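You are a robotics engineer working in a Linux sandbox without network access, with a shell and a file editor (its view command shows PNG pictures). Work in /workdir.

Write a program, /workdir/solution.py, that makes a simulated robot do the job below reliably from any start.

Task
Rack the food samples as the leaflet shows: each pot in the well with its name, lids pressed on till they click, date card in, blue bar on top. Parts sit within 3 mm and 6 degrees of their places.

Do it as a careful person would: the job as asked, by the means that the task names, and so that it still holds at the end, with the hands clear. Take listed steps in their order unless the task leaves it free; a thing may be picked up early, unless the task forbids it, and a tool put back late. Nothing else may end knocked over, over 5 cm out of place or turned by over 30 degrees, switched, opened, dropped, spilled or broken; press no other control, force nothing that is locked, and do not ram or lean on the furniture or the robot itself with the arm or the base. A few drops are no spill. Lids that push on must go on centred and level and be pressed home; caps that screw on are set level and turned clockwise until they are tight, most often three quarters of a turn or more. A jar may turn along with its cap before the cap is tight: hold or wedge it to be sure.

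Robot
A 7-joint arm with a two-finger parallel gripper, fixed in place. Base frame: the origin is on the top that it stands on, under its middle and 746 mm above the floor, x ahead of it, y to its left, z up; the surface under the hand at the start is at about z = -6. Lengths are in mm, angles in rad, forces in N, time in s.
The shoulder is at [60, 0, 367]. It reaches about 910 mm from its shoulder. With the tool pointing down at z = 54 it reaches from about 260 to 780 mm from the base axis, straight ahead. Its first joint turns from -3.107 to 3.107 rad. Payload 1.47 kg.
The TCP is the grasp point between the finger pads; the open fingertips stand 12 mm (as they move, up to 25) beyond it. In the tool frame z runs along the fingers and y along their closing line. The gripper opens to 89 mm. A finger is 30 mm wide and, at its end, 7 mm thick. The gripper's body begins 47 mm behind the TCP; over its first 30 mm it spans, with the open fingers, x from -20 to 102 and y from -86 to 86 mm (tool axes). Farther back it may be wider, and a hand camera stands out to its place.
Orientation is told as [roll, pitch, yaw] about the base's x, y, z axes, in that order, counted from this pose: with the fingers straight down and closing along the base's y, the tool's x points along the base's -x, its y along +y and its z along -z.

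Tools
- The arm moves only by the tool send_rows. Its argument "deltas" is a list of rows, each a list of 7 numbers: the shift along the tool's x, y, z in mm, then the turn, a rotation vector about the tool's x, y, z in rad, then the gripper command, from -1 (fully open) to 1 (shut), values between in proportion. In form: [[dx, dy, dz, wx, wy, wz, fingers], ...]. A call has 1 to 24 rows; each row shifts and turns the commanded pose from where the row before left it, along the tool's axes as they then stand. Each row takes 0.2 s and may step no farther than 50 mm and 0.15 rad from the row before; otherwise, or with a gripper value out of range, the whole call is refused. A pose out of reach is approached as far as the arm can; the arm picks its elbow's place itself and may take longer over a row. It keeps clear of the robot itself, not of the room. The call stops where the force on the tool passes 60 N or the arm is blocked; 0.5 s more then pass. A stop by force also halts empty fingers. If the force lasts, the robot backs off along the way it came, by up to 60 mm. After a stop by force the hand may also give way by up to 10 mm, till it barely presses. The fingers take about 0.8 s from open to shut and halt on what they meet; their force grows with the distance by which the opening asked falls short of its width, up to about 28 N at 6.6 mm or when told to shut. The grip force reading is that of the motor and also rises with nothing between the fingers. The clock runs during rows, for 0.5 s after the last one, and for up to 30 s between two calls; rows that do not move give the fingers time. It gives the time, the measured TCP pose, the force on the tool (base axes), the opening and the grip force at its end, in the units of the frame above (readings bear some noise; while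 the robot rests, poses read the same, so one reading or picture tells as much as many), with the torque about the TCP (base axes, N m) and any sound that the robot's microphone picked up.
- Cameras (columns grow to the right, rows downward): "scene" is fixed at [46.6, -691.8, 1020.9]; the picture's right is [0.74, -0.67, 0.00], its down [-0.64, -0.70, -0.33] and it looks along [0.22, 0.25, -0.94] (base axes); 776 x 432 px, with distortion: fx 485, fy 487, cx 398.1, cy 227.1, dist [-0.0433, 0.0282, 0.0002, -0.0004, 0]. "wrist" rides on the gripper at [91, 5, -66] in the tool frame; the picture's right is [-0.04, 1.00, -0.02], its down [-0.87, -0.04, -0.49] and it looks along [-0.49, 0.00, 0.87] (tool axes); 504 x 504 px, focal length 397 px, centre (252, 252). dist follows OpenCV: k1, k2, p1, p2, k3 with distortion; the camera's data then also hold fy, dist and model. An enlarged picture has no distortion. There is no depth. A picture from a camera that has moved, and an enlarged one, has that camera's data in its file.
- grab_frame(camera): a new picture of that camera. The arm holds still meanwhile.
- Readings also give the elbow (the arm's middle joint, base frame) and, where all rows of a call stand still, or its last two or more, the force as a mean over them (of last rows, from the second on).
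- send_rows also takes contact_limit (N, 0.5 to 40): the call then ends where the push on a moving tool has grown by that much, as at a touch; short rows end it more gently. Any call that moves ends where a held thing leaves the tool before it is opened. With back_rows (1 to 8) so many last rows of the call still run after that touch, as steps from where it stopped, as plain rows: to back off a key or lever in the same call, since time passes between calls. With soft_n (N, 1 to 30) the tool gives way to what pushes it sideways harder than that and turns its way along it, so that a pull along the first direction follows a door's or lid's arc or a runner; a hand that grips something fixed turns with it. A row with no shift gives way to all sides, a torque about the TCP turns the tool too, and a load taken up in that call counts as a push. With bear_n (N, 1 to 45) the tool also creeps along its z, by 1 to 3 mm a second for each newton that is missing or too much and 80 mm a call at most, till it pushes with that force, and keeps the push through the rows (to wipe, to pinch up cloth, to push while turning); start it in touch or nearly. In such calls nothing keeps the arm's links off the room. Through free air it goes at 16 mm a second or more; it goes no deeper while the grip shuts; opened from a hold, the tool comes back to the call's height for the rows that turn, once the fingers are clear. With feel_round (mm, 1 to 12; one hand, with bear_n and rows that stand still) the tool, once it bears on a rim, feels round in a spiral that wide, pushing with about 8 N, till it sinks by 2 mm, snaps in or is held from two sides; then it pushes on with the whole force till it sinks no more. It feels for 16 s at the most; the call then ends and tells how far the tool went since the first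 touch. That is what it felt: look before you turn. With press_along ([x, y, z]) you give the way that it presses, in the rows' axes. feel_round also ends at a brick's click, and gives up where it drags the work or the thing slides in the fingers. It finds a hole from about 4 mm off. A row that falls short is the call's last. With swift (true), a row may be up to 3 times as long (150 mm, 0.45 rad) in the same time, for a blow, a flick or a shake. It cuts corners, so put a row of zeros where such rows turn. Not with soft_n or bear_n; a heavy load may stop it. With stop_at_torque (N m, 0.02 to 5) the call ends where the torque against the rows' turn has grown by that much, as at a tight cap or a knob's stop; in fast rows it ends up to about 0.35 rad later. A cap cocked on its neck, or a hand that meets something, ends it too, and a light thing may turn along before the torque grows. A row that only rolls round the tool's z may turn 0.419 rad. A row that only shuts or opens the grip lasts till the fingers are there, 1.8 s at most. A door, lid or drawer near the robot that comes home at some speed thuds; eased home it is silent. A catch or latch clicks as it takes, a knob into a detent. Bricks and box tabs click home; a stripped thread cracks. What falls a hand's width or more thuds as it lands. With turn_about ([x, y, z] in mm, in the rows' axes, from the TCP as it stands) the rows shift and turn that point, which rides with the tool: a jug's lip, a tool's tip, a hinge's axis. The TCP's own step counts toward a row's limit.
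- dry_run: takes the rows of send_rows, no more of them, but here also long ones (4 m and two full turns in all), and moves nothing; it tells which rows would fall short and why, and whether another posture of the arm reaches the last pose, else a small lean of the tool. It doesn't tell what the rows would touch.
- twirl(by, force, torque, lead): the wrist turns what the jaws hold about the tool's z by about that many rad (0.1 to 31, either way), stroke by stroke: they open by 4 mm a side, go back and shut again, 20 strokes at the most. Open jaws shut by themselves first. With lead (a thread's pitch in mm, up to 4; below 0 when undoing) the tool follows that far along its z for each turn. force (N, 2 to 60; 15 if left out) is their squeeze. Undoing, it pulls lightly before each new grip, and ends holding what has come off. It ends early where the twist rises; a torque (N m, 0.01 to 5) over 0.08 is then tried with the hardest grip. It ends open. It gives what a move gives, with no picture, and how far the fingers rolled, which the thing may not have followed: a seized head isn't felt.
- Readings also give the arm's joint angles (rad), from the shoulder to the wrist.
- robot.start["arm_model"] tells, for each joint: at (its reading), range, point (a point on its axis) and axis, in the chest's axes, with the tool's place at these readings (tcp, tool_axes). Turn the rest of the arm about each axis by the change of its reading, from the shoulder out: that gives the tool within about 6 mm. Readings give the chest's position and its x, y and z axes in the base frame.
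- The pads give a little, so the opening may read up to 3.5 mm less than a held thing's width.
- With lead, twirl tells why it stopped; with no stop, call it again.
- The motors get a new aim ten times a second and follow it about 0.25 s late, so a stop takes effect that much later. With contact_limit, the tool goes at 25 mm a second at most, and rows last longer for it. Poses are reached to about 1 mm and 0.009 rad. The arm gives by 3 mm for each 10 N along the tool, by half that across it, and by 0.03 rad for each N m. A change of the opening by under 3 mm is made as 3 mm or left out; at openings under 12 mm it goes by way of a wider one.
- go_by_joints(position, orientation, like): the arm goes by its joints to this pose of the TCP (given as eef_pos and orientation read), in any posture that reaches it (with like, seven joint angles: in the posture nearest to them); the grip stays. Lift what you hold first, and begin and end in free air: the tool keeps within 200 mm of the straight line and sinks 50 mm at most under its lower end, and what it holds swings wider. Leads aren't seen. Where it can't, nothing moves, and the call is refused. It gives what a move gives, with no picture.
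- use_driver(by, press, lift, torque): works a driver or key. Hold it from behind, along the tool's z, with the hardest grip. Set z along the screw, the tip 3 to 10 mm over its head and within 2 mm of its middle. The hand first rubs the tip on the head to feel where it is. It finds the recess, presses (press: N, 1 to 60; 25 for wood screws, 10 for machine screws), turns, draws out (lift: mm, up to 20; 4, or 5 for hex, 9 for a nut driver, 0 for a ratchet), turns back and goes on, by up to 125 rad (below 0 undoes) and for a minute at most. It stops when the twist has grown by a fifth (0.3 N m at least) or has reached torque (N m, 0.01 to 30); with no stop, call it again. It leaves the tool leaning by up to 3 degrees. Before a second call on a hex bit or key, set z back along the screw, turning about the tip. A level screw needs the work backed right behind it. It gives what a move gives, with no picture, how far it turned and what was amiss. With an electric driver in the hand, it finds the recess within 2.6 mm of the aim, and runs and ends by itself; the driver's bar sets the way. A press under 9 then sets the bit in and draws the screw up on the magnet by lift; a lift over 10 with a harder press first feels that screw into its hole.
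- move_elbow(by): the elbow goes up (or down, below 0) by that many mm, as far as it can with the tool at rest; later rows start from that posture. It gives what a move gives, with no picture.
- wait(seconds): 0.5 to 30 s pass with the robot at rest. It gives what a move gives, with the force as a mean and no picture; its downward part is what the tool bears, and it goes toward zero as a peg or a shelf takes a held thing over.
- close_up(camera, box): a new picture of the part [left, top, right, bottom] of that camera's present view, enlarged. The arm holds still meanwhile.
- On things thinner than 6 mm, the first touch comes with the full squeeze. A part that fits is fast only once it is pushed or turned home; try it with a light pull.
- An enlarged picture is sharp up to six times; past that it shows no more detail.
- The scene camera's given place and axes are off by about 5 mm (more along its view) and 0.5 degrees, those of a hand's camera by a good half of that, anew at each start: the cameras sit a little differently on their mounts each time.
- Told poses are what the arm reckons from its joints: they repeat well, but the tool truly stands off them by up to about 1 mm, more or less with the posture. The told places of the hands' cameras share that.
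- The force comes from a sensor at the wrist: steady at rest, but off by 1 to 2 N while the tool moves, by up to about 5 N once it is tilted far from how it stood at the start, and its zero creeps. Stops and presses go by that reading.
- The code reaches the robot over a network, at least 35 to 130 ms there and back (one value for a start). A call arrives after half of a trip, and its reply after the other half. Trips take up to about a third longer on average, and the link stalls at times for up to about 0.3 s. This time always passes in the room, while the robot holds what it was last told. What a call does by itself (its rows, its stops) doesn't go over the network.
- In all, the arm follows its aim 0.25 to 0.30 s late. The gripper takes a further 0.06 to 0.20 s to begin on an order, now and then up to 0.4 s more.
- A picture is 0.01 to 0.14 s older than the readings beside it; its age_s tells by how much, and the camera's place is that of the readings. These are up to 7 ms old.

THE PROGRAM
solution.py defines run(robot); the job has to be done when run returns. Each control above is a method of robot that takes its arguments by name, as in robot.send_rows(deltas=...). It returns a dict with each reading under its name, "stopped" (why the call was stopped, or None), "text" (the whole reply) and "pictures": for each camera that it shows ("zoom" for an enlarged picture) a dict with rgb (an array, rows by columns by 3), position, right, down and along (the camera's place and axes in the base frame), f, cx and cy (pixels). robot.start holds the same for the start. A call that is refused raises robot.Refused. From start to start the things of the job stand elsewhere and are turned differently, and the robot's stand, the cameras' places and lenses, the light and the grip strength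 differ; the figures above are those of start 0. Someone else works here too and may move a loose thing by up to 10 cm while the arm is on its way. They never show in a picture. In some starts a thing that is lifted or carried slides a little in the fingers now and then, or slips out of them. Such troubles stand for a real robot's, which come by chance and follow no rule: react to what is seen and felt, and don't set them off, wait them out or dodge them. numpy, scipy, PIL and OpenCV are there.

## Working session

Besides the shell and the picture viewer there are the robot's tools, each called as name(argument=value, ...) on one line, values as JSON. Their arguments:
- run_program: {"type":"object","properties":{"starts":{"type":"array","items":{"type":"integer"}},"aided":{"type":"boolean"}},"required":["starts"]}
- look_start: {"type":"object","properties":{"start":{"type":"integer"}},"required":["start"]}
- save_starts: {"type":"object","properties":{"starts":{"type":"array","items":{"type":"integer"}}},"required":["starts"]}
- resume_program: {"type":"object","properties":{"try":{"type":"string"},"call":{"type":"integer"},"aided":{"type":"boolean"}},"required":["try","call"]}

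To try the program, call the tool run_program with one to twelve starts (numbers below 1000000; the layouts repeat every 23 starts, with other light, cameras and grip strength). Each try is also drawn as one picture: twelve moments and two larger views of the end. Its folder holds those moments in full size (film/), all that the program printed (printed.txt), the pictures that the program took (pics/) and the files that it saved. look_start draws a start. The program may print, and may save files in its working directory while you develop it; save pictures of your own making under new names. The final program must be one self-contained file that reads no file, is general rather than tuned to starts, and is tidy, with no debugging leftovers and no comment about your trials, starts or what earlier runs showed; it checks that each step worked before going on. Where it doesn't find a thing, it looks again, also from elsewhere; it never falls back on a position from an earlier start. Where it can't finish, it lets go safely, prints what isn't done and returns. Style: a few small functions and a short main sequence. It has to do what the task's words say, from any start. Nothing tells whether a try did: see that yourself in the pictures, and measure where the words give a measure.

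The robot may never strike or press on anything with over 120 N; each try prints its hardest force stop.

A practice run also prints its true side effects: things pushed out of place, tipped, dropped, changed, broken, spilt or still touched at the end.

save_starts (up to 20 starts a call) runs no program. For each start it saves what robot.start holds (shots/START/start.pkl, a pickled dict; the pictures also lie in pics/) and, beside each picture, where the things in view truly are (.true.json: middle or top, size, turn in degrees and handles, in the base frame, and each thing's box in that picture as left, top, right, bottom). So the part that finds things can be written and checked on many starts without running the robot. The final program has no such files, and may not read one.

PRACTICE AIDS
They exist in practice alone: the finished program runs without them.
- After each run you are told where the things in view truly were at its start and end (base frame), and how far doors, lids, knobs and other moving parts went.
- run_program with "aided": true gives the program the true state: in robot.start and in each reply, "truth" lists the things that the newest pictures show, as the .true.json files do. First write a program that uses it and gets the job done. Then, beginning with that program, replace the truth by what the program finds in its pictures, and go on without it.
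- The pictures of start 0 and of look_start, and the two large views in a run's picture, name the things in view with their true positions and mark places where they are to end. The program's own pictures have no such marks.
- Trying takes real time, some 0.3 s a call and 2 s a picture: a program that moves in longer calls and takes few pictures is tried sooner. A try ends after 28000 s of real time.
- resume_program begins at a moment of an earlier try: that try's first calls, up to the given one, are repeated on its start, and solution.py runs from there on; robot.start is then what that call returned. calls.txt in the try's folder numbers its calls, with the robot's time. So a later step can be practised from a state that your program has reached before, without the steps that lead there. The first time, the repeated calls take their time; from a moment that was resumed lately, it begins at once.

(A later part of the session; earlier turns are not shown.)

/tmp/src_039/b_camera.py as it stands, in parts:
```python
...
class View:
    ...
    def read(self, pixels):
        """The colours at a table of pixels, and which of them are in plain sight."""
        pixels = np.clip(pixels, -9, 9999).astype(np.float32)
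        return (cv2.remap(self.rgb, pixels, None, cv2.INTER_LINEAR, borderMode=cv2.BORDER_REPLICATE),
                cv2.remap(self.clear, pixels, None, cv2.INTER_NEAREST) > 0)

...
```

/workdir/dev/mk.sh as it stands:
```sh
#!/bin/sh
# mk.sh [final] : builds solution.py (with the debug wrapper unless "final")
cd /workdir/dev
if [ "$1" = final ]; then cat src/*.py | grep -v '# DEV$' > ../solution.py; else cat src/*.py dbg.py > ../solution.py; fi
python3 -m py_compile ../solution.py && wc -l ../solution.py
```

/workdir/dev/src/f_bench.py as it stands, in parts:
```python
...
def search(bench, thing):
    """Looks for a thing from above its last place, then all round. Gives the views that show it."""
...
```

```bash
cd /workdir/dev; ./mk.sh && python3 smoke.py
```

```text
1598 ../solution.py
smoke done
```

run_program(starts=[139,147,163,182,175,180,181,160,161,162,164,167], aided=true)

```text
start 139: the program ran to its end; ended at 636 s after 407 calls; force stops 0; side effects: none; picture: runs/042_start139/film.png
truly, at the start (base frame, mm): sample rack middle [294.0, 355.0, 36.0], turned 6.0 degrees; stew sample pot middle [236.0, 512.0, 19.0], turned 119.0 degrees; rice sample pot middle [-163.0, 350.0, 19.0], turned 47.0 degrees; peas sample pot middle [66.0, 283.0, 19.0], turned -46.0 degrees; beetroot sample pot middle [310.0, 115.0, 19.0], turned 87.0 degrees; custard sample pot middle [-25.0, 351.0, 19.0], turned 128.0 degrees; date card middle [343.0, 503.0, 51.0], turned 32.0 degrees; keeper bar middle [266.0, 237.0, 7.0], turned -2.0 degrees; pot lid middle [405.0, 115.0, -2.0], turned -101.0 degrees; pot lid middle [508.0, 412.0, -2.0], turned 46.0 degrees; pot lid middle [570.0, 283.0, -2.0], turned -96.0 degrees; pot lid middle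 [539.0, 515.0, -2.0], turned 88.0 degrees; pot lid middle [662.0, 390.0, -2.0], turned -147.0 degrees; card stand middle [342.0, 505.0, 3.0], turned 32.0 degrees; leaflet middle [140.0, 641.0, 125.0], turned 11.0 degrees
truly, at the end (base frame, mm): sample rack middle [294.0, 355.0, 36.0], turned 6.0 degrees; stew sample pot middle [177.0, 344.0, 31.0], turned 81.0 degrees; rice sample pot middle [235.0, 350.0, 31.0], turned -82.0 degrees; peas sample pot middle [293.0, 356.0, 31.0], turned -128.0 degrees; beetroot sample pot middle [351.0, 362.0, 31.0], turned 64.0 degrees; custard sample pot middle [409.0, 368.0, 31.0], turned 30.0 degrees; date card middle [289.0, 402.0, 58.0], turned 6.0 degrees; keeper bar middle [294.0, 356.0, 77.0], turned 6.0 degrees; pot lid middle [351.0, 362.0, 55.0], turned -110.0 degrees; pot lid middle [409.0, 368.0, 55.0], turned 37.0 degrees; pot lid middle [235.0, 350.0, 55.0], turned -120.0 degrees; pot lid middle [293.0, 356.0, 55.0], turned 50.0 degrees; pot lid middle [177.0, 344.0, 55.0], turned -170.0 degrees; card stand middle [342.0, 505.0, 3.0], turned 32.0 degrees; leaflet middle [140.0, 641.0, 125.0], turned 11.0 degrees

start 147: the program ran to its end; ended at 651 s after 418 calls; force stops 0; side effects: none; picture: runs/042_start147/film.png
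truly, at the start (base frame, mm): sample rack middle [343.0, 279.0, 34.0], turned -15.0 degrees; stew sample pot middle [195.0, 538.0, 18.0], turned -163.0 degrees; rice sample pot middle [336.0, 44.0, 18.0], turned -120.0 degrees; peas sample pot middle [7.0, 343.0, 18.0], turned 178.0 degrees; beetroot sample pot middle [71.0, 392.0, 18.0], turned 177.0 degrees; custard sample pot middle [229.0, 451.0, 18.0], turned 119.0 degrees; date card middle [514.0, 376.0, 48.0], turned -32.0 degrees; keeper bar middle [340.0, 145.0, 6.0], turned -24.0 degrees; pot lid middle [567.0, -22.0, -3.0], turned -71.0 degrees; pot lid middle [673.0, 104.0, -3.0], turned -28.0 degrees; pot lid middle [545.0, 45.0, -3.0], turned -159.0 degrees; pot lid middle [799.0, 209.0, -3.0], turned -177.0 degrees; pot lid middle [689.0, 248.0, -3.0], turned 179.0 degrees; card stand middle [513.0, 374.0, 2.0], turned -32.0 degrees
truly, at the end (base frame, mm): sample rack middle [343.0, 279.0, 34.0], turned -15.0 degrees; date card middle [354.0, 324.0, 55.0], turned -14.0 degrees; keeper bar middle [343.0, 281.0, 74.0], turned -15.0 degrees; pot lid middle [343.0, 280.0, 52.0], turned -41.0 degrees; pot lid middle [289.0, 295.0, 52.0], turned -58.0 degrees; pot lid middle [397.0, 266.0, 52.0], turned -174.0 degrees; pot lid middle [452.0, 252.0, 52.0], turned 152.0 degrees; pot lid middle [234.0, 309.0, 52.0], turned 150.0 degrees; card stand middle [513.0, 374.0, 2.0], turned -32.0 degrees; leaflet middle [536.0, 557.0, 121.0], turned -1.0 degrees

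start 163: the program ran to its end; ended at 721 s after 471 calls; force stops 0; side effects: none; picture: runs/042_start163/film.png
truly, at the start (base frame, mm): sample rack middle [202.0, -401.0, 40.0], turned -92.0 degrees; stew sample pot middle [75.0, -154.0, 23.0], turned -6.0 degrees; rice sample pot middle [345.0, -162.0, 23.0], turned 45.0 degrees; peas sample pot middle [315.0, -300.0, 23.0], turned -69.0 degrees; beetroot sample pot middle [108.0, -248.0, 23.0], turned -74.0 degrees; custard sample pot middle [201.0, -103.0, 23.0], turned -81.0 degrees; date card middle [321.0, -550.0, 55.0], turned -94.0 degrees; keeper bar middle [11.0, -497.0, 10.0], turned -106.0 degrees; pot lid middle [280.0, -643.0, 1.0], turned -123.0 degrees; pot lid middle [147.0, -764.0, 1.0], turned 53.0 degrees; pot lid middle [54.0, -625.0, 1.0], turned 96.0 degrees; pot lid middle [346.0, -720.0, 1.0], turned -61.0 degrees; pot lid middle [343.0, -391.0, 1.0], turned 61.0 degrees; card stand middle [319.0, -550.0, 6.0], turned -94.0 degrees
truly, at the end (base frame, mm): sample rack middle [202.0, -401.0, 40.0], turned -92.0 degrees; stew sample pot middle [209.0, -282.0, 34.0], turned -9.0 degrees; rice sample pot middle [205.0, -340.0, 34.0], turned 45.0 degrees; peas sample pot middle [203.0, -400.0, 34.0], turned -117.0 degrees; beetroot sample pot middle [201.0, -460.0, 34.0], turned -92.0 degrees; custard sample pot middle [199.0, -520.0, 34.0], turned -173.0 degrees; date card middle [250.0, -402.0, 62.0], turned -92.0 degrees; keeper bar middle [204.0, -401.0, 82.0], turned -92.0 degrees; pot lid middle [203.0, -400.0, 59.0], turned -127.0 degrees; pot lid middle [209.0, -282.0, 59.0], turned 20.0 degrees; pot lid middle [201.0, -460.0, 59.0], turned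 49.0 degrees; pot lid middle [199.0, -520.0, 59.0], turned 42.0 degrees; pot lid middle [205.0, -340.0, 59.0], turned 164.0 degrees; card stand middle [319.0, -550.0, 6.0], turned -94.0 degrees; leaflet middle [501.0, -297.0, 131.0], turned -98.0 degrees

start 182: the program ran to its end; ended at 1214 s after 631 calls; force stops 0; side effects: none; picture: runs/042_start182/film.png
truly, at the start (base frame, mm): sample rack middle [141.0, -383.0, 41.0], turned -95.0 degrees; stew sample pot middle [304.0, -363.0, 25.0], turned 144.0 degrees; rice sample pot middle [-32.0, -338.0, 25.0], turned -26.0 degrees; peas sample pot middle [257.0, -64.0, 25.0], turned -39.0 degrees; custard sample pot middle [306.0, -244.0, 25.0], turned 88.0 degrees; date card middle [282.0, -516.0, 55.0], turned -116.0 degrees; keeper bar middle [38.0, -354.0, 13.0], turned -92.0 degrees; pot lid middle [-90.0, -530.0, 5.0], turned 101.0 degrees; pot lid middle [154.0, -624.0, 5.0], turned 57.0 degrees; pot lid middle [-47.0, -687.0, 5.0], turned 87.0 degrees; pot lid middle [126.0, -710.0, 5.0], turned -144.0 degrees; pot lid middle [52.0, -596.0, 5.0], turned -63.0 degrees; leaflet middle [458.0, -261.0, 125.0], turned -88.0 degrees; card stand middle [284.0, -517.0, 10.0], turned -116.0 degrees
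truly, at the end (base frame, mm): sample rack middle [143.0, -387.0, 41.0], turned -95.0 degrees; stew sample pot middle [155.0, -277.0, 36.0], turned 108.0 degrees; rice sample pot middle [150.0, -333.0, 36.0], turned 29.0 degrees; peas sample pot middle [145.0, -387.0, 36.0], turned 81.0 degrees; beetroot sample pot middle [140.0, -443.0, 36.0], turned -13.0 degrees; custard sample pot middle [217.0, -396.0, 18.0], turned -7.0 degrees; date card middle [282.0, -516.0, 55.0], turned -116.0 degrees; keeper bar middle [38.0, -354.0, 13.0], turned -92.0 degrees; pot lid middle [-90.0, -530.0, 5.0], turned 101.0 degrees; pot lid middle [154.0, -624.0, 5.0], turned 57.0 degrees; pot lid middle [-47.0, -687.0, 5.0], turned 87.0 degrees; pot lid middle [126.0, -710.0, 5.0], turned -144.0 degrees; pot lid middle [52.0, -596.0, 5.0], turned -63.0 degrees; card stand middle [284.0, -517.0, 10.0], turned -116.0 degrees
Stopped: the custard is not in its place. Not done: pots, lids, date card, bar.

start 175: the program ran to its end; ended at 597 s after 390 calls; force stops 0; side effects: none; picture: runs/042_start175/film.png
truly, at the start (base frame, mm): sample rack middle [293.0, -312.0, 38.0], turned -89.0 degrees; stew sample pot middle [438.0, -221.0, 22.0], turned 104.0 degrees; rice sample pot middle [518.0, 15.0, 22.0], turned -86.0 degrees; beetroot sample pot middle [101.0, -150.0, 22.0], turned 148.0 degrees; custard sample pot middle [411.0, -19.0, 22.0], turned -134.0 degrees; date card middle [412.0, -468.0, 52.0], turned -107.0 degrees; keeper bar middle [194.0, -298.0, 10.0], turned -86.0 degrees; pot lid middle [93.0, -479.0, 1.0], turned 28.0 degrees; pot lid middle [268.0, -542.0, 1.0], turned 180.0 degrees; pot lid middle [142.0, -636.0, 1.0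], turned -73.0 degrees; pot lid middle [260.0, -686.0, 1.0], turned 55.0 degrees; pot lid middle [443.0, -565.0, 1.0], turned -75.0 degrees; leaflet middle [566.0, -320.0, 124.0], turned -96.0 degrees; card stand middle [409.0, -467.0, 6.0], turned -107.0 degrees
truly, at the end (base frame, mm): sample rack middle [293.0, -312.0, 38.0], turned -89.0 degrees; stew sample pot middle [294.0, -200.0, 33.0], turned 75.0 degrees; date card middle [337.0, -311.0, 59.0], turned -89.0 degrees; keeper bar middle [295.0, -313.0, 78.0], turned -89.0 degrees; pot lid middle [295.0, -311.0, 56.0], turned 29.0 degrees; pot lid middle [293.0, -256.0, 56.0], turned 167.0 degrees; pot lid middle [296.0, -367.0, 56.0], turned -72.0 degrees; pot lid middle [294.0, -200.0, 56.0], turned -139.0 degrees; pot lid middle [297.0, -425.0, 56.0], turned -58.0 degrees; leaflet middle [566.0, -320.0, 124.0], turned -96.0 degrees; card stand middle [409.0, -467.0, 6.0], turned -107.0 degrees

start 180: the program ran to its end; ended at 753 s after 481 calls; force stops 0; side effects: none; picture: runs/042_start180/film.png
truly, at the start (base frame, mm): sample rack middle [400.0, -133.0, 39.0], turned -47.0 degrees; stew sample pot middle [272.0, 211.0, 21.0], turned 149.0 degrees; rice sample pot middle [192.0, -309.0, 21.0], turned -8.0 degrees; beetroot sample pot middle [494.0, -19.0, 21.0], turned -52.0 degrees; custard sample pot middle [199.0, 31.0, 21.0], turned 47.0 degrees; date card middle [570.0, -151.0, 54.0], turned -32.0 degrees; keeper bar middle [323.0, -249.0, 8.0], turned -43.0 degrees; pot lid middle [682.0, -421.0, -1.0], turned 138.0 degrees; pot lid middle [263.0, -429.0, -1.0], turned -115.0 degrees; pot lid middle [742.0, -285.0, -1.0], turned -139.0 degrees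; pot lid middle [370.0, -436.0, -1.0], turned -108.0 degrees; pot lid middle [592.0, -329.0, -1.0], turned 158.0 degrees
truly, at the end (base frame, mm): sample rack middle [400.0, -133.0, 39.0], turned -47.0 degrees; stew sample pot middle [316.0, -40.0, 33.0], turned 58.0 degrees; peas sample pot middle [400.0, -131.0, 33.0], turned -86.0 degrees; date card middle [436.0, -99.0, 62.0], turned -47.0 degrees; keeper bar middle [400.0, -132.0, 82.0], turned -47.0 degrees; pot lid middle [443.0, -176.0, 58.0], turned 106.0 degrees; pot lid middle [400.0, -131.0, 58.0], turned -101.0 degrees; pot lid middle [484.0, -222.0, 58.0], turned -142.0 degrees; pot lid middle [316.0, -40.0, 58.0], turned -95.0 degrees; pot lid middle [358.0, -86.0, 58.0], turned 144.0 degrees; card stand middle [572.0, -149.0, 4.0], turned -32.0 degrees; leaflet middle [656.0, 18.0, 133.0], turned -49.0 degrees

start 181: the program ran to its end; ended at 712 s after 425 calls; force stops 0; side effects: none; picture: runs/042_start181/film.png
truly, at the start (base frame, mm): sample rack middle [440.0, -38.0, 44.0], turned -48.0 degrees; stew sample pot middle [178.0, 163.0, 27.0], turned 178.0 degrees; rice sample pot middle [192.0, 66.0, 27.0], turned -108.0 degrees; peas sample pot middle [262.0, 282.0, 27.0], turned -81.0 degrees; beetroot sample pot middle [313.0, 160.0, 27.0], turned -123.0 degrees; custard sample pot middle [473.0, 141.0, 27.0], turned 92.0 degrees; date card middle [614.0, -65.0, 60.0], turned -51.0 degrees; keeper bar middle [314.0, -136.0, 13.0], turned 144.0 degrees; pot lid middle [472.0, -330.0, 4.0], turned -164.0 degrees; pot lid middle [806.0, -164.0, 4.0], turned 50.0 degrees; pot lid middle [418.0, -409.0, 4.0], turned -118.0 degrees; pot lid middle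 [657.0, -353.0, 4.0], turned -152.0 degrees; pot lid middle [683.0, -241.0, 4.0], turned -27.0 degrees; leaflet middle [683.0, 151.0, 138.0], turned -52.0 degrees
truly, at the end (base frame, mm): sample rack middle [440.0, -38.0, 44.0], turned -48.0 degrees; stew sample pot middle [358.0, 54.0, 39.0], turned -63.0 degrees; rice sample pot middle [400.0, 9.0, 39.0], turned 25.0 degrees; peas sample pot middle [441.0, -36.0, 39.0], turned 171.0 degrees; beetroot sample pot middle [482.0, -82.0, 39.0], turned 129.0 degrees; custard sample pot middle [523.0, -128.0, 39.0], turned 45.0 degrees; date card middle [477.0, -3.0, 67.0], turned -47.0 degrees; keeper bar middle [441.0, -36.0, 88.0], turned 132.0 degrees; pot lid middle [400.0, 9.0, 64.0], turned -152.0 degrees; pot lid middle [482.0, -82.0, 64.0], turned 107.0 degrees; pot lid middle [441.0, -36.0, 64.0], turned -122.0 degrees; pot lid middle [358.0, 54.0, 64.0], turned -169.0 degrees; pot lid middle [523.0, -128.0, 64.0], turned -60.0 degrees; card stand middle [616.0, -63.0, 10.0], turned -51.0 degrees; leaflet middle [683.0, 151.0, 138.0], turned -52.0 degrees

start 160: the program ran to its end; ended at 746 s after 470 calls; force stops 0; side effects: none; picture: runs/042_start160/film.png
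truly, at the start (base frame, mm): sample rack middle [558.0, -162.0, 38.0], turned -180.0 degrees; stew sample pot middle [828.0, 4.0, 20.0], turned -167.0 degrees; rice sample pot middle [609.0, -269.0, 20.0], turned 152.0 degrees; peas sample pot middle [721.0, 76.0, 20.0], turned -11.0 degrees; beetroot sample pot middle [830.0, -143.0, 20.0], turned -114.0 degrees; custard sample pot middle [848.0, -306.0, 20.0], turned 135.0 degrees; date card middle [443.0, -298.0, 53.0], turned -170.0 degrees; keeper bar middle [493.0, -24.0, 7.0], turned -164.0 degrees; pot lid middle [413.0, 56.0, -2.0], turned -111.0 degrees; pot lid middle [237.0, -387.0, -2.0], turned -95.0 degrees; pot lid middle [276.0, 52.0, -2.0], turned -32.0 degrees; pot lid middle [266.0, -142.0, -2.0], turned 6.0 degrees; pot lid middle [196.0, -147.0, -2.0], turned 166.0 degrees; card stand middle [443.0, -296.0, 3.0], turned -170.0 degrees; leaflet middle [557.0, -422.0, 132.0], turned -169.0 degrees
truly, at the end (base frame, mm): sample rack middle [558.0, -162.0, 38.0], turned -180.0 degrees; stew sample pot middle [682.0, -163.0, 32.0], turned -166.0 degrees; rice sample pot middle [620.0, -164.0, 32.0], turned 75.0 degrees; peas sample pot middle [559.0, -164.0, 32.0], turned -11.0 degrees; beetroot sample pot middle [497.0, -163.0, 32.0], turned -163.0 degrees; custard sample pot middle [435.0, -164.0, 32.0], turned -76.0 degrees; date card middle [558.0, -212.0, 61.0], turned -180.0 degrees; keeper bar middle [557.0, -163.0, 81.0], turned -180.0 degrees; pot lid middle [682.0, -163.0, 57.0], turned -128.0 degrees; pot lid middle [620.0, -164.0, 57.0], turned -42.0 degrees; pot lid middle [559.0, -164.0, 57.0], turned -14.0 degrees; pot lid middle [435.0, -164.0, 57.0], turned 50.0 degrees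; pot lid middle [497.0, -163.0, 57.0], turned 63.0 degrees; leaflet middle [557.0, -422.0, 132.0], turned -169.0 degrees; card stand middle [443.0, -296.0, 3.0], turned -170.0 degrees

start 161: the program ran to its end; ended at 655 s after 435 calls; force stops 0; side effects: none; picture: runs/042_start161/film.png
truly, at the start (base frame, mm): sample rack middle [253.0, -333.0, 40.0], turned -79.0 degrees; stew sample pot middle [359.0, -131.0, 23.0], turned 37.0 degrees; rice sample pot middle [192.0, -103.0, 23.0], turned -99.0 degrees; peas sample pot middle [352.0, -231.0, 23.0], turned -46.0 degrees; beetroot sample pot middle [26.0, -331.0, 23.0], turned -102.0 degrees; custard sample pot middle [426.0, 1.0, 23.0], turned 34.0 degrees; date card middle [412.0, -461.0, 55.0], turned -103.0 degrees; keeper bar middle [115.0, -350.0, 10.0], turned -77.0 degrees; pot lid middle [46.0, -435.0, 1.0], turned -53.0 degrees; pot lid middle [331.0, -614.0, 1.0], turned -14.0 degrees; pot lid middle [126.0, -572.0, 1.0], turned -23.0 degrees; pot lid middle [434.0, -730.0, 1.0], turned -56.0 degrees; pot lid middle [111.0, -724.0, 1.0], turned 114.0 degrees
truly, at the end (base frame, mm): sample rack middle [253.0, -333.0, 40.0], turned -79.0 degrees; stew sample pot middle [233.0, -215.0, 34.0], turned -12.0 degrees; rice sample pot middle [244.0, -275.0, 34.0], turned -179.0 degrees; peas sample pot middle [256.0, -333.0, 34.0], turned -96.0 degrees; date card middle [300.0, -324.0, 62.0], turned -79.0 degrees; keeper bar middle [254.0, -333.0, 82.0], turned -79.0 degrees; pot lid middle [233.0, -215.0, 59.0], turned -27.0 degrees; pot lid middle [244.0, -275.0, 59.0], turned -34.0 degrees; pot lid middle [256.0, -333.0, 59.0], turned -13.0 degrees;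 pot lid middle [266.0, -393.0, 59.0], turned -1.0 degrees; pot lid middle [278.0, -451.0, 59.0], turned 125.0 degrees; card stand middle [409.0, -460.0, 6.0], turned -103.0 degrees; leaflet middle [560.0, -321.0, 131.0], turned -86.0 degrees

start 162: the program ran to its end; ended at 642 s after 432 calls; force stops 0; side effects: none; picture: runs/042_start162/film.png
truly, at the start (base frame, mm): sample rack middle [294.0, 355.0, 36.0], turned 6.0 degrees; stew sample pot middle [236.0, 512.0, 19.0], turned 119.0 degrees; rice sample pot middle [-163.0, 350.0, 19.0], turned 47.0 degrees; peas sample pot middle [66.0, 283.0, 19.0], turned -46.0 degrees; beetroot sample pot middle [310.0, 115.0, 19.0], turned 87.0 degrees; custard sample pot middle [-25.0, 351.0, 19.0], turned 128.0 degrees; date card middle [343.0, 503.0, 51.0], turned 32.0 degrees; keeper bar middle [266.0, 237.0, 7.0], turned -2.0 degrees; pot lid middle [405.0, 115.0, -2.0], turned -101.0 degrees; pot lid middle [508.0, 412.0, -2.0], turned 46.0 degrees; pot lid middle [570.0, 283.0, -2.0], turned -96.0 degrees; pot lid middle [539.0, 515.0, -2.0], turned 88.0 degrees; pot lid middle [662.0, 390.0, -2.0], turned -147.0 degrees
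truly, at the end (base frame, mm): sample rack middle [294.0, 355.0, 36.0], turned 6.0 degrees; stew sample pot middle [177.0, 345.0, 31.0], turned 80.0 degrees; rice sample pot middle [236.0, 351.0, 31.0], turned -80.0 degrees; peas sample pot middle [294.0, 357.0, 31.0], turned -129.0 degrees; beetroot sample pot middle [351.0, 362.0, 31.0], turned 63.0 degrees; custard sample pot middle [409.0, 368.0, 31.0], turned 29.0 degrees; date card middle [289.0, 402.0, 58.0], turned 6.0 degrees; keeper bar middle [293.0, 357.0, 77.0], turned 6.0 degrees; pot lid middle [294.0, 357.0, 55.0], turned -110.0 degrees; pot lid middle [409.0, 368.0, 55.0], turned 37.0 degrees; pot lid middle [177.0, 345.0, 55.0], turned -121.0 degrees; pot lid middle [351.0, 362.0, 55.0], turned 50.0 degrees; pot lid middle [236.0, 351.0, 55.0], turned -171.0 degrees; card stand middle [342.0, 505.0, 3.0], turned 32.0 degrees; leaflet middle [140.0, 641.0, 125.0], turned 11.0 degrees

start 164: the program ran to its end; ended at 657 s after 425 calls; force stops 0; side effects: none; picture: runs/042_start164/film.png
truly, at the start (base frame, mm): sample rack middle [456.0, -108.0, 39.0], turned -46.0 degrees; stew sample pot middle [447.0, 88.0, 22.0], turned -95.0 degrees; rice sample pot middle [260.0, 178.0, 22.0], turned 22.0 degrees; peas sample pot middle [223.0, -158.0, 22.0], turned 110.0 degrees; beetroot sample pot middle [329.0, 150.0, 22.0], turned 142.0 degrees; custard sample pot middle [236.0, -22.0, 22.0], turned -62.0 degrees; date card middle [621.0, -94.0, 53.0], turned -40.0 degrees; keeper bar middle [396.0, -187.0, 9.0], turned -45.0 degrees; pot lid middle [311.0, -211.0, 0.0], turned 97.0 degrees; pot lid middle [341.0, -335.0, 0.0], turned 78.0 degrees; pot lid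 middle [515.0, -366.0, 0.0], turned -150.0 degrees; pot lid middle [681.0, -372.0, 0.0], turned 87.0 degrees; pot lid middle [604.0, -424.0, 0.0], turned -155.0 degrees; card stand middle [623.0, -92.0, 5.0], turned -40.0 degrees
truly, at the end (base frame, mm): sample rack middle [456.0, -108.0, 39.0], turned -46.0 degrees; date card middle [491.0, -74.0, 61.0], turned -46.0 degrees; keeper bar middle [458.0, -107.0, 81.0], turned -46.0 degrees; pot lid middle [498.0, -149.0, 58.0], turned 35.0 degrees; pot lid middle [417.0, -63.0, 58.0], turned 77.0 degrees; pot lid middle [457.0, -106.0, 58.0], turned -136.0 degrees; pot lid middle [376.0, -21.0, 58.0], turned 54.0 degrees; pot lid middle [540.0, -191.0, 58.0], turned -156.0 degrees; card stand middle [623.0, -92.0, 5.0], turned -40.0 degrees; leaflet middle [647.0, 106.0, 129.0], turned -46.0 degrees

start 167: the program ran to its end; ended at 578 s after 371 calls; force stops 0; side effects: none; picture: runs/042_start167/film.png
truly, at the start (base frame, mm): sample rack middle [237.0, -252.0, 44.0], turned -96.0 degrees; stew sample pot middle [426.0, -89.0, 28.0], turned 170.0 degrees; rice sample pot middle [478.0, -8.0, 28.0], turned 13.0 degrees; peas sample pot middle [424.0, 86.0, 28.0], turned -63.0 degrees; beetroot sample pot middle [179.0, 42.0, 28.0], turned -109.0 degrees; custard sample pot middle [291.0, 267.0, 28.0], turned -128.0 degrees; date card middle [346.0, -331.0, 59.0], turned -84.0 degrees; keeper bar middle [131.0, -202.0, 15.0], turned -104.0 degrees; pot lid middle [81.0, -449.0, 6.0], turned -81.0 degrees; pot lid middle [151.0, -478.0, 6.0], turned 0.0 degrees; pot lid middle [-10.0, -569.0, 6.0], turned -121.0 degrees; pot lid middle [51.0, -266.0, 6.0], turned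 68.0 degrees; pot lid middle [340.0, -465.0, 6.0], turned 144.0 degrees; card stand middle [343.0, -332.0, 12.0], turned -84.0 degrees
truly, at the end (base frame, mm): sample rack middle [238.0, -252.0, 44.0], turned -96.0 degrees; stew sample pot middle [253.0, -135.0, 39.0], turned 61.0 degrees; rice sample pot middle [247.0, -194.0, 39.0], turned -83.0 degrees; peas sample pot middle [239.0, -251.0, 39.0], turned -175.0 degrees; beetroot sample pot middle [232.0, -310.0, 39.0], turned 159.0 degrees; custard sample pot middle [225.0, -368.0, 39.0], turned 90.0 degrees; date card middle [284.0, -257.0, 66.0], turned -96.0 degrees; keeper bar middle [239.0, -252.0, 86.0], turned -96.0 degrees; pot lid middle [247.0, -194.0, 63.0], turned -83.0 degrees; pot lid middle [253.0, -135.0, 63.0], turned -36.0 degrees; pot lid middle [232.0, -310.0, 63.0], turned -128.0 degrees; pot lid middle [239.0, -251.0, 63.0], turned -20.0 degrees; pot lid middle [225.0, -368.0, 63.0], turned 107.0 degrees; card stand middle [343.0, -332.0, 12.0], turned -84.0 degrees; leaflet middle [544.0, -320.0, 134.0], turned -105.0 degrees
```

```bash
cd /workdir/dev; python3 brief.py '042_*'; cat ev.sh lg.sh; grep -n -E 'bring custard|TROUBLE|HEARD|moved' ../runs/042_start182/log.txt | cut -c1-170 | head -60
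```

```text
042_start139 pot:d1.4,m0.78,u4 lid:d1.8,m0.89 card:d1.1,m0.97 bar:d0.9,m0.90 | re | lid 8.5 | lid 7.3
042_start147 pot:d1.4,m0.82,u4 lid:d1.5,m0.00 card:d0.5,m0.98 bar:d0.6,m0.76 | lid 7.0 | re | search lid | re
042_start160 pot:d1.0,m0.76,u80 lid:d1.4,m0.64 card:d0.7,m0.90 bar:d0.9,m0.84 | re | #88 take the hand did not arrive (stopped in row 5: the held thing left the too | search rice | re | re | lid 3.8 | lid 8.1 | re | lid -3.7 | re | lid 6.0 | lid 6.4 | lid 2.8
042_start161 pot:d1.2,m0.61,u78 lid:d0.9,m0.92 card:d0.5,m0.97 bar:d0.2,m0.82 | re | search peas | lid 7.6 | re | re
042_start162 pot:d1.0,m0.78,u4 lid:d1.9,m0.93 card:d1.5,m0.89 bar:d1.0,m0.86 | re | lid 9.7 | card 23.8
042_start163 pot:d1.7,m0.73,u9 lid:d0.8,m0.91 card:d1.3,m0.97 bar:d1.0,m0.83 | re | search rice | re | re | lid 8.0 | lid 7.5 | re
042_start164 pot:d0.7,m0.86,u6 lid:d1.1,m0.93 card:d1.1,m0.97 bar:d0.9,m0.85 | re | re | re | lid 8.1 | lid 8.0
042_start167 pot:d1.1,m0.74,u7 lid:d1.1,m0.95 card:d0.6,m1.00 bar:d0.2,m0.97 | stew 5.8 | re
042_start175 pot:d1.7,m0.61,u10 lid:d0.9,m0.89 card:d0.5,m0.76 bar:d0.5,m0.79 | re | lid 7.4 | lid 7.3
042_start180 pot:d0.8,m0.73,u5 lid:d1.2,m0.00 card:d0.4,m0.93 bar:d0.7,m0.78 | re | re | search lid | re | re
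042_start181 pot:d1.0,m0.73,u12 lid:d1.3,m0.95 card:d0.6,m0.97 bar:d0.6,m0.87 | re | re | lid 7.9 | re
042_start182 pot:d1.2,m0.63,u129 | re | #108 insert the hand did not arrive (stopped in row 7: the held thing left the t | search peas | re | re | #191 take the hand did not arrive (stopped in row 5: the held thing left the too | search custard | re | #238 take the hand did not arrive (stopped in row 5: the held thing left the too | search custard | re | #295 set_down the hand did not arrive (out of reach) | search custard | re | #339 set_down the hand did not arrive (stopped in row 12: the held thing left th | search custard | re | #403 reach_round the fingers did not get round the custard | search custard | re | #463 reach_round the fingers did not get round the custard | search custard | re | #523 reach_round the fingers did not get round the custard | search custard | re | #565 reach_round the fingers did not get round the custard | search custard
#!/bin/bash
# ev.sh RUN PATTERN [N] : compact log from the first line matching PATTERN
n=$(grep -n -m1 "$2" /workdir/runs/$1/log.txt | cut -d: -f1)
tail -n +$n /workdir/runs/$1/log.txt | grep -v -E "refine|^lower|^line_up|^is_home|^recognise|^plan_grasp|^shows_seated|send 1  .*F\[-?[01].0 -?[01].0 -?[01].0\] w[0-9.]*/[01] " | sed -E 's/\.0\b//g; s/-0\b([] ])/0\1/g; s/^ +//; s/STOP stopped in row ([0-9]+): the force on the tool changed.*/TOUCH \1/; s/; the commanded.*//; s/\{.contact_limit.: ([0-9]+)\}/cl\1/; s/ q\[[^]]*\]//; s/ t[0-9]+ / /' | cut -c1-150 | head -${3:-50}
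#!/bin/bash
# lg.sh RUN FROM TO : log lines between call numbers
awk -v a=$2 -v b=$3 '/^    #/{n=substr($1,2)+0} n>=a&&n<=b' /workdir/runs/$1/log.txt | grep -v -E "^ +refine|^lower|^release|^line_up|^recognise|^approach|^plan_grasp|^shows_seated|send 1  .*F\[-?[01].0 -?[01].0 -?[01].0\] w[0-9.]*/[01] " | sed -E 's/\.0\b//g; s/-0\b([] ])/0\1/g; s/^ +//; s/STOP stopped in row ([0-9]+): the force on the tool changed.*/TOUCH \1/; s/; the commanded.*//; s/\{.contact_limit.: ([0-9]+)\}/cl\1/' | cut -c1-190
175:      moved stew sample pot [304.0, -363.0, 25.0] [152.0, -273.0, 90.0] tilt 0
190:      moved stew sample pot [152.0, -273.0, 90.0] [153.0, -273.0, 36.0] tilt 0
221:      moved rice sample pot [-32.0, -338.0, 25.0] [148.0, -328.0, 90.0] tilt 0
236:      moved rice sample pot [148.0, -328.0, 90.0] [148.0, -329.0, 36.0] tilt 0
278:      moved peas sample pot [257.0, -64.0, 25.0] [286.0, -347.0, 25.0] tilt 0
296:!! TROUBLE in insert the hand did not arrive (stopped in row 7: the held thing left the tool; the commanded pose is now the measured one)
306:      moved peas sample pot [286.0, -347.0, 25.0] [234.0, -383.0, 25.0] tilt 0
361:      moved peas sample pot [234.0, -383.0, 25.0] [143.0, -383.0, 89.0] tilt 0
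376:      moved peas sample pot [143.0, -383.0, 89.0] [143.0, -383.0, 36.0] tilt 0
429:      moved beetroot sample pot [153.0, 24.0, 25.0] [-54.0, -330.0, 25.0] tilt 0
449:      moved beetroot sample pot [-54.0, -330.0, 25.0] [139.0, -438.0, 90.0] tilt 0
464:      moved beetroot sample pot [139.0, -438.0, 90.0] [139.0, -439.0, 36.0] tilt 0
470:bring custard
491:!! TROUBLE in take the hand did not arrive (stopped in row 5: the held thing left the tool; the commanded pose is now the measured one)
501:      moved custard sample pot [306.0, -244.0, 25.0] [278.0, -284.0, 18.0] tilt 89
725:!! TROUBLE in take the hand did not arrive (stopped in row 5: the held thing left the tool; the commanded pose is now the measured one)
735:      moved custard sample pot [278.0, -284.0, 18.0] [257.0, -282.0, 18.0] tilt 89
944:!! TROUBLE in set_down the hand did not arrive (out of reach)
961:      moved custard sample pot [257.0, -282.0, 18.0] [286.0, -268.0, 18.0] tilt 89
1149:!! TROUBLE in set_down the hand did not arrive (stopped in row 12: the held thing left the tool; the commanded pose is now the measured one)
1159:      moved custard sample pot [286.0, -268.0, 18.0] [214.0, -396.0, 18.0] tilt 88
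1743:!! TROUBLE in reach_round the fingers did not get round the custard
2296:!! TROUBLE in reach_round the fingers did not get round the custard
2744:!! TROUBLE in reach_round the fingers did not get round the custard
3041:!! TROUBLE in reach_round the fingers did not get round the custard
3889:!! TROUBLE in bring the custard is not in its place
```

View /workdir/runs/042_start182/film.png

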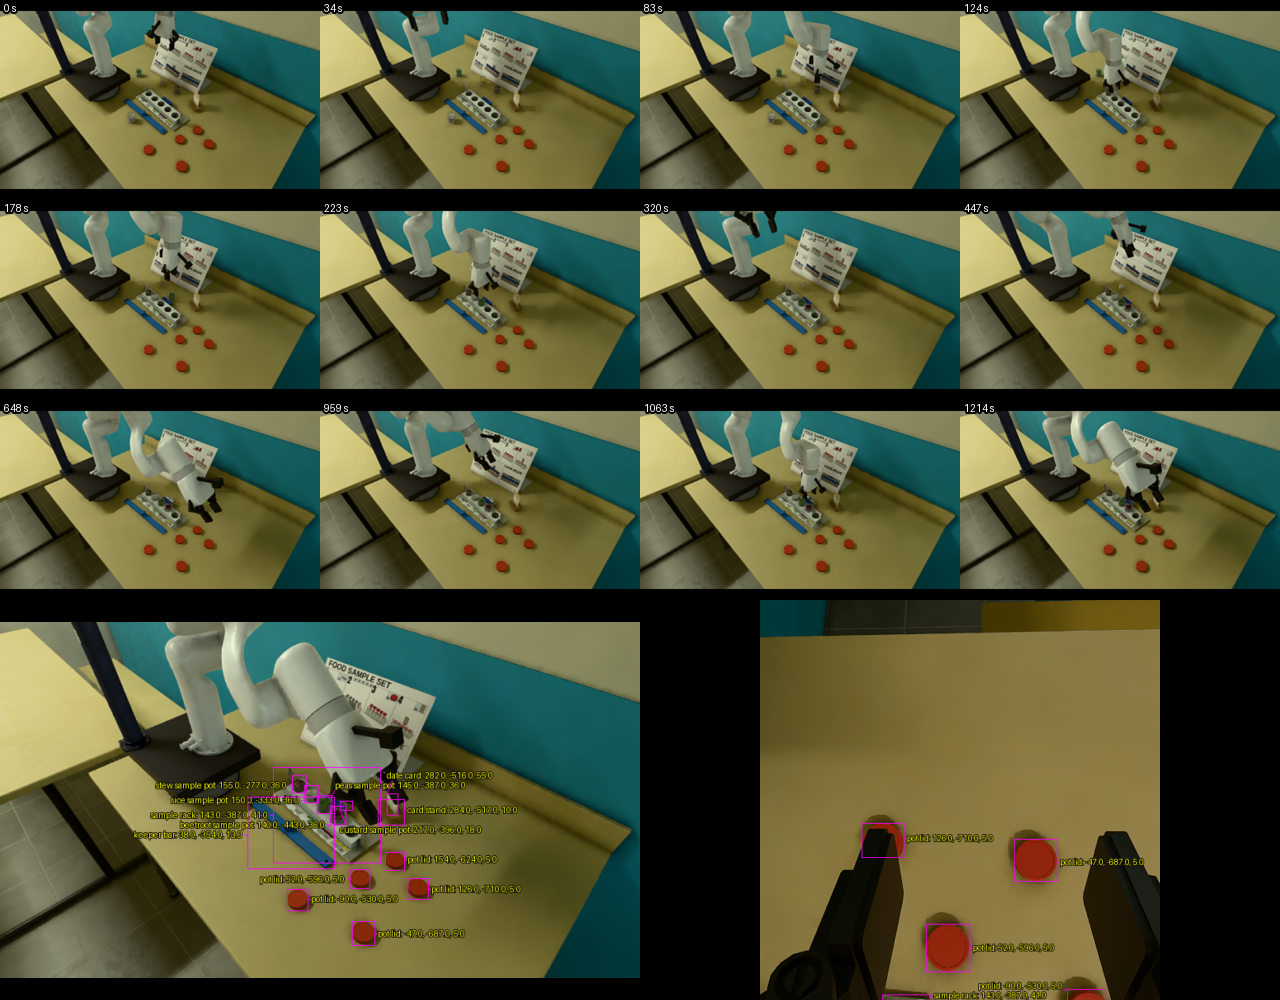

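```bash
cd /workdir/dev; ./lg.sh 042_start182 101 109; echo ...; ./lg.sh 042_start182 186 193; echo ...; ./lg.sh 042_start182 233 239; echo ...;  ./lg.sh 042_start182 287 301; echo ...; ./lg.sh 042_start182 332 341
```

```text
#103 send 12 cl8 t169 [286.2 -346.9 52.6] [0 0 2.1] F[0 0 -1] w61.5/0 q[-0.8 0.4 -0.1 2.4 0.2 0.3 -0.1]  
look 24 #105
-> in place peas [-0.1 -0.2 0] 0.65 err[-0.4 0.3 1.5] tilt 0/0 true 0
take peas peas
#106 send 1  t171 [286 -346.6 52.8] [0 0 2.1] F[0 0 -1] w39.6/19 q[-0.8 0.4 -0.1 2.4 0.2 0.3 -0.1]  
#107 send 5  t173 [285.9 -346.8 88.3] [0 0 2.1] F[0 0 -2] w39.6/18 q[-0.8 0.3 -0.2 2.4 0.2 0.4 -0.1]  
insert
#108 send 12  t175 [203.9 -387.4 135] [0 0 1.72] F[0 0 -1] w34.5/0 q[-0.8 0.2 -0.4 2.5 0.1 0.5 0.1]  STOP stopped in row 7: the held thing left the tool
!! TROUBLE in insert the hand did not arrive (stopped in row 7: the held thing left the tool
recover
...
#187 send 13 cl8 t299 [305.3 -244.8 53.1] [0 0.01 2.36] F[0 0 -1] w61.5/0 q[-0.8 0.3 0 2.7 0 0.1 0]  
look 39 #189
-> in place custard [0.1 -0.3 0] 0.83 err[0.5 0.1 1.5] tilt 0/0 true 0
take custard custard
#190 send 1  t302 [305.1 -244.6 53.2] [0 0.01 2.36] F[0 0 0] w38.1/8 q[-0.8 0.3 0 2.7 0 0.1 0]  
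#191 send 5  t303 [305.6 -244 88] [0 0 2.36] F[0 0 0] w35.7/0 q[-0.7 0.2 0 2.7 0 0.3 0]  STOP stopped in row 5: the held thing left the tool
!! TROUBLE in take the hand did not arrive (stopped in row 5: the held thing left the tool
recover
#193 send 5  t306 [304.9 -243.9 158.2] [0 0 2.36] F[0 0 -1] w52.5/0 q[-0.7 -0.1 -0.1 2.7 0 0.5 0]  
...
look 51 #234
-> err[-0.6 -1.1 1] tilt 90/0 true 89
reach_round custard
#236 send 12 cl8 t389 [265.6 -299.9 35.3] [0 0 0.98] F[0 0 -1] w62.4/0 q[-0.3 0.5 -0.5 2.5 1 0.3 0.5]  
take custard custard
#237 send 1  t391 [265.9 -299.9 35.4] [0 0 0.98] F[0 -1 -1] w38.7/10 q[-0.3 0.5 -0.5 2.5 1 0.3 0.5]  
#238 send 5  t392 [265.2 -299.7 70.4] [0 0 0.98] F[0 0 -1] w35.1/0 q[-0.2 0.4 -0.7 2.6 0.8 0.3 0.6]  STOP stopped in row 5: the held thing left the tool
!! TROUBLE in take the hand did not arrive (stopped in row 5: the held thing left the tool
recover
...
#287 send 5  t487 [286 -265.3 103.9] [0 0.2 -1.84] F[0 -1 -1] w51.6/0 q[-2.3 0.7 1.2 2.5 -0.8 0.7 -1.7]  
#290 send 7  t491 [299.6 -209.4 97] [0 -0.47 -1.83] F[0 -1 -1] w61.5/0 q[-2.6 -0.3 2 2.8 -1.1 0.2 -0.8]  
reach_round custard
#292 send 13 cl8 t495 [291.9 -240.8 34.5] [0 -0.47 -1.83] F[0 0 -1] w61.5/0 q[-2.7 -0.8 2.1 2.7 -1 -0.2 -0.7]  
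take custard custard
#293 send 1  t496 [291.7 -240.6 34.9] [0 -0.47 -1.83] F[0 0 0] w38.1/8 q[-2.7 -0.8 2.1 2.7 -1 -0.2 -0.7]  
#294 send 6  t498 [295.8 -225.2 69.9] [0 -0.47 -1.83] F[0 0 -1] w38.1/8 q[-2.7 -0.5 2.1 2.7 -1.1 0 -0.8]  
set_down
#295 send 24  t502 [287.2 -256.9 93.9] [0 0.4 -1.83] F[-1 -1 -1] w38.1/7 q[-3.1 -0.6 2.1 2.4 1 1 -3.1]  
!! TROUBLE in set_down the hand did not arrive (out of reach)
recover
#296 send 3  t503 [282.4 -271.3 130.6] [0 0.4 -1.83] F[0 -1 -1] w38.1/8 q[-3 -0.5 2 2.4 0.9 1.1 -3]  
#297 send 1  t504 [282.5 -271.3 130.4] [0 0.4 -1.83] F[0 -1 -2] w38.1/7 q[-3 -0.5 2 2.4 0.9 1.1 -3]  
set_down
#298 send 15  t508 [292.7 -240.9 66.4] [0 -0.47 -1.84] F[0 -1 -1] w38.1/8 q[-2.4 -0.8 2.3 2.7 1.4 0.1 -2.7]  
#299 send 16 cl4 t511 [292.6 -241 34.8] [0 -0.47 -1.84] F[0 0 -1] w38.1/8 q[-2.4 -1 2.3 2.6 1.7 0.2 -2.9]  TOUCH 15
-> above 0.1
#301 send 5  t514 [300.8 -209.2 98.1] [0 -0.47 -1.84] F[0 0 -1] w51.6/0 q[-2 -0.8 2 2.8 1.2 0.3 -2.4]  
...
#332 send 10  t577 [291.9 -248.5 104.8] [0 0 1.31] F[0 -1 -1] w61.5/0 q[0 0.2 -0.8 2.7 0.3 0.3 0.8]  
look 72 #334
-> err[0.4 -0.2 1] tilt 90/0 true 89
reach_round custard
#336 send 13 cl8 t582 [291.1 -248.2 35.9] [0 0 1.31] F[0 -1 0] w61.5/0 q[-0.3 0.4 -0.3 2.6 0.9 0.2 0.3]  
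take custard custard
#337 send 1  t584 [291.3 -248.2 36.1] [0 0 1.31] F[0 -1 0] w38.1/7 q[-0.3 0.4 -0.3 2.6 0.9 0.2 0.3]  
#338 send 5  t586 [291.5 -247.3 70.6] [0 0 1.31] F[-1 0 -2] w38.1/8 q[-0.1 0.3 -0.6 2.7 0.7 0.3 0.5]  
set_down
#339 send 24  t589 [220.9 -424.3 71.3] [0 0 1.79] F[0 -1 -1] w35.7/0 q[-0.7 0.5 -0.5 2.3 0.6 0.5 -0.3]  STOP stopped in row 12: the held thing left the tool
!! TROUBLE in set_down the hand did not arrive (stopped in row 12: the held thing left the tool
recover
#341 send 5  t592 [220.2 -423.9 141.8] [0 0 1.78] F[0 -1 -1] w52.5/0 q[-0.5 0.3 -0.7 2.3 0.4 0.6 -0.1]  
```

```bash
cd /workdir/dev; cat > t54.py <<'E'
import re,glob,collections,numpy as np
rows=[]
for f in sorted(glob.glob('../runs/03[3-9]_*/log.txt')+glob.glob('../runs/04*_*/log.txt')):
    T=open(f).read().split('\n'); run=f.split('/')[2]
    sc=[float(re.search(r' (\d\.\d+) \[',l).group(1)) for l in T if l.startswith('  cal')]
    for i,l in enumerate(T):
        m=re.match(r'take (\w+)',l)
        if not m: continue
        g=re.search(r'w([\d.]+)/(-?\d+)',T[i+1])
        if not g: continue
        slip=0
        for k in T[i+2:]:
            if 'left the tool' in k or 'slipped' in k: slip=1;break
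            if k.startswith('release') or k.startswith('take'): break
        rows.append((run,m.group(1),float(g.group(1)),int(g.group(2)),sc[-1],slip))
for kind in ('pot','lid','card','bar'):
    R=[r for r in rows if (r[1] if r[1] in('lid','card','bar') else 'pot')==kind]
    c=collections.Counter(r[3] for r in R); s=collections.Counter(r[3] for r in R if r[5])
    print(kind,len(R),sum(s.values()),' '.join(f'{k}:{s[k]}/{c[k]}' for k in sorted(c)))
for run in ['042_start182','042_start160','042_start161','042_start175','042_start180']:
    print(run,[(r[1][:4],r[2],r[3],r[5]) for r in rows if r[0]==run and r[1] not in('lid','card','bar')],[round(42*r[4],1) for r in rows if r[0]==run][0])
E
python3 t54.py
```

```text
pot 598 19 0:5/139 4:1/5 5:1/23 6:0/15 7:2/18 8:1/18 9:0/14 10:2/15 11:0/4 12:0/4 13:0/1 16:0/10 17:1/23 18:1/216 19:5/78 20:0/8 21:0/6 22:0/1
lid 522 12 0:2/110 15:0/3 16:3/108 17:3/74 18:1/53 19:1/39 20:0/26 21:0/35 22:2/58 24:0/6 25:0/4 27:0/5 28:0/1
card 82 0 0:0/18 18:0/2 19:0/2 20:0/5 21:0/2 22:0/2 23:0/3 24:0/3 25:0/23 26:0/22
bar 86 0 0:0/23 17:0/2 18:0/1 19:0/1 20:0/4 21:0/3 22:0/8 24:0/3 25:0/5 26:0/3 27:0/19 28:0/14
042_start182 [('stew', 39.6, 18, 0), ('rice', 39.6, 18, 0), ('peas', 39.6, 18, 0), ('peas', 39.6, 19, 1), ('peas', 39.6, 18, 0), ('beet', 39.6, 19, 0), ('beet', 39.3, 18, 0), ('cust', 38.1, 8, 1), ('cust', 38.7, 10, 1), ('cust', 38.1, 7, 0), ('cust', 38.1, 8, 0), ('cust', 38.1, 7, 1)] 40.0
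042_start160 [('stew', 43.2, 6, 0), ('stew', 42.8, 5, 0), ('rice', 43.2, 4, 1), ('rice', 42.8, 5, 0), ('peas', 43.2, 5, 0), ('beet', 43.5, 19, 0), ('beet', 43.2, 4, 0), ('cust', 43.5, 6, 0), ('cust', 42.2, 4, 0)] 44.6
042_start161 [('stew', 42.5, 18, 0), ('rice', 42.5, 19, 0), ('rice', 42.5, 19, 0), ('peas', 42.0, 18, 0), ('beet', 42.0, 18, 0), ('cust', 42.0, 12, 0)] 43.3
042_start175 [('stew', 39.2, 17, 0), ('rice', 40.4, 18, 0), ('peas', 40.4, 18, 0), ('beet', 40.4, 18, 0), ('beet', 40.4, 18, 0), ('cust', 38.8, 5, 0)] 40.8
042_start180 [('stew', 42.7, 18, 0), ('rice', 43.9, 18, 0), ('peas', 43.9, 18, 0), ('peas', 43.9, 18, 0), ('beet', 43.9, 18, 0), ('cust', 43.9, 6, 0), ('cust', 43.7, 6, 0)] 44.9
```

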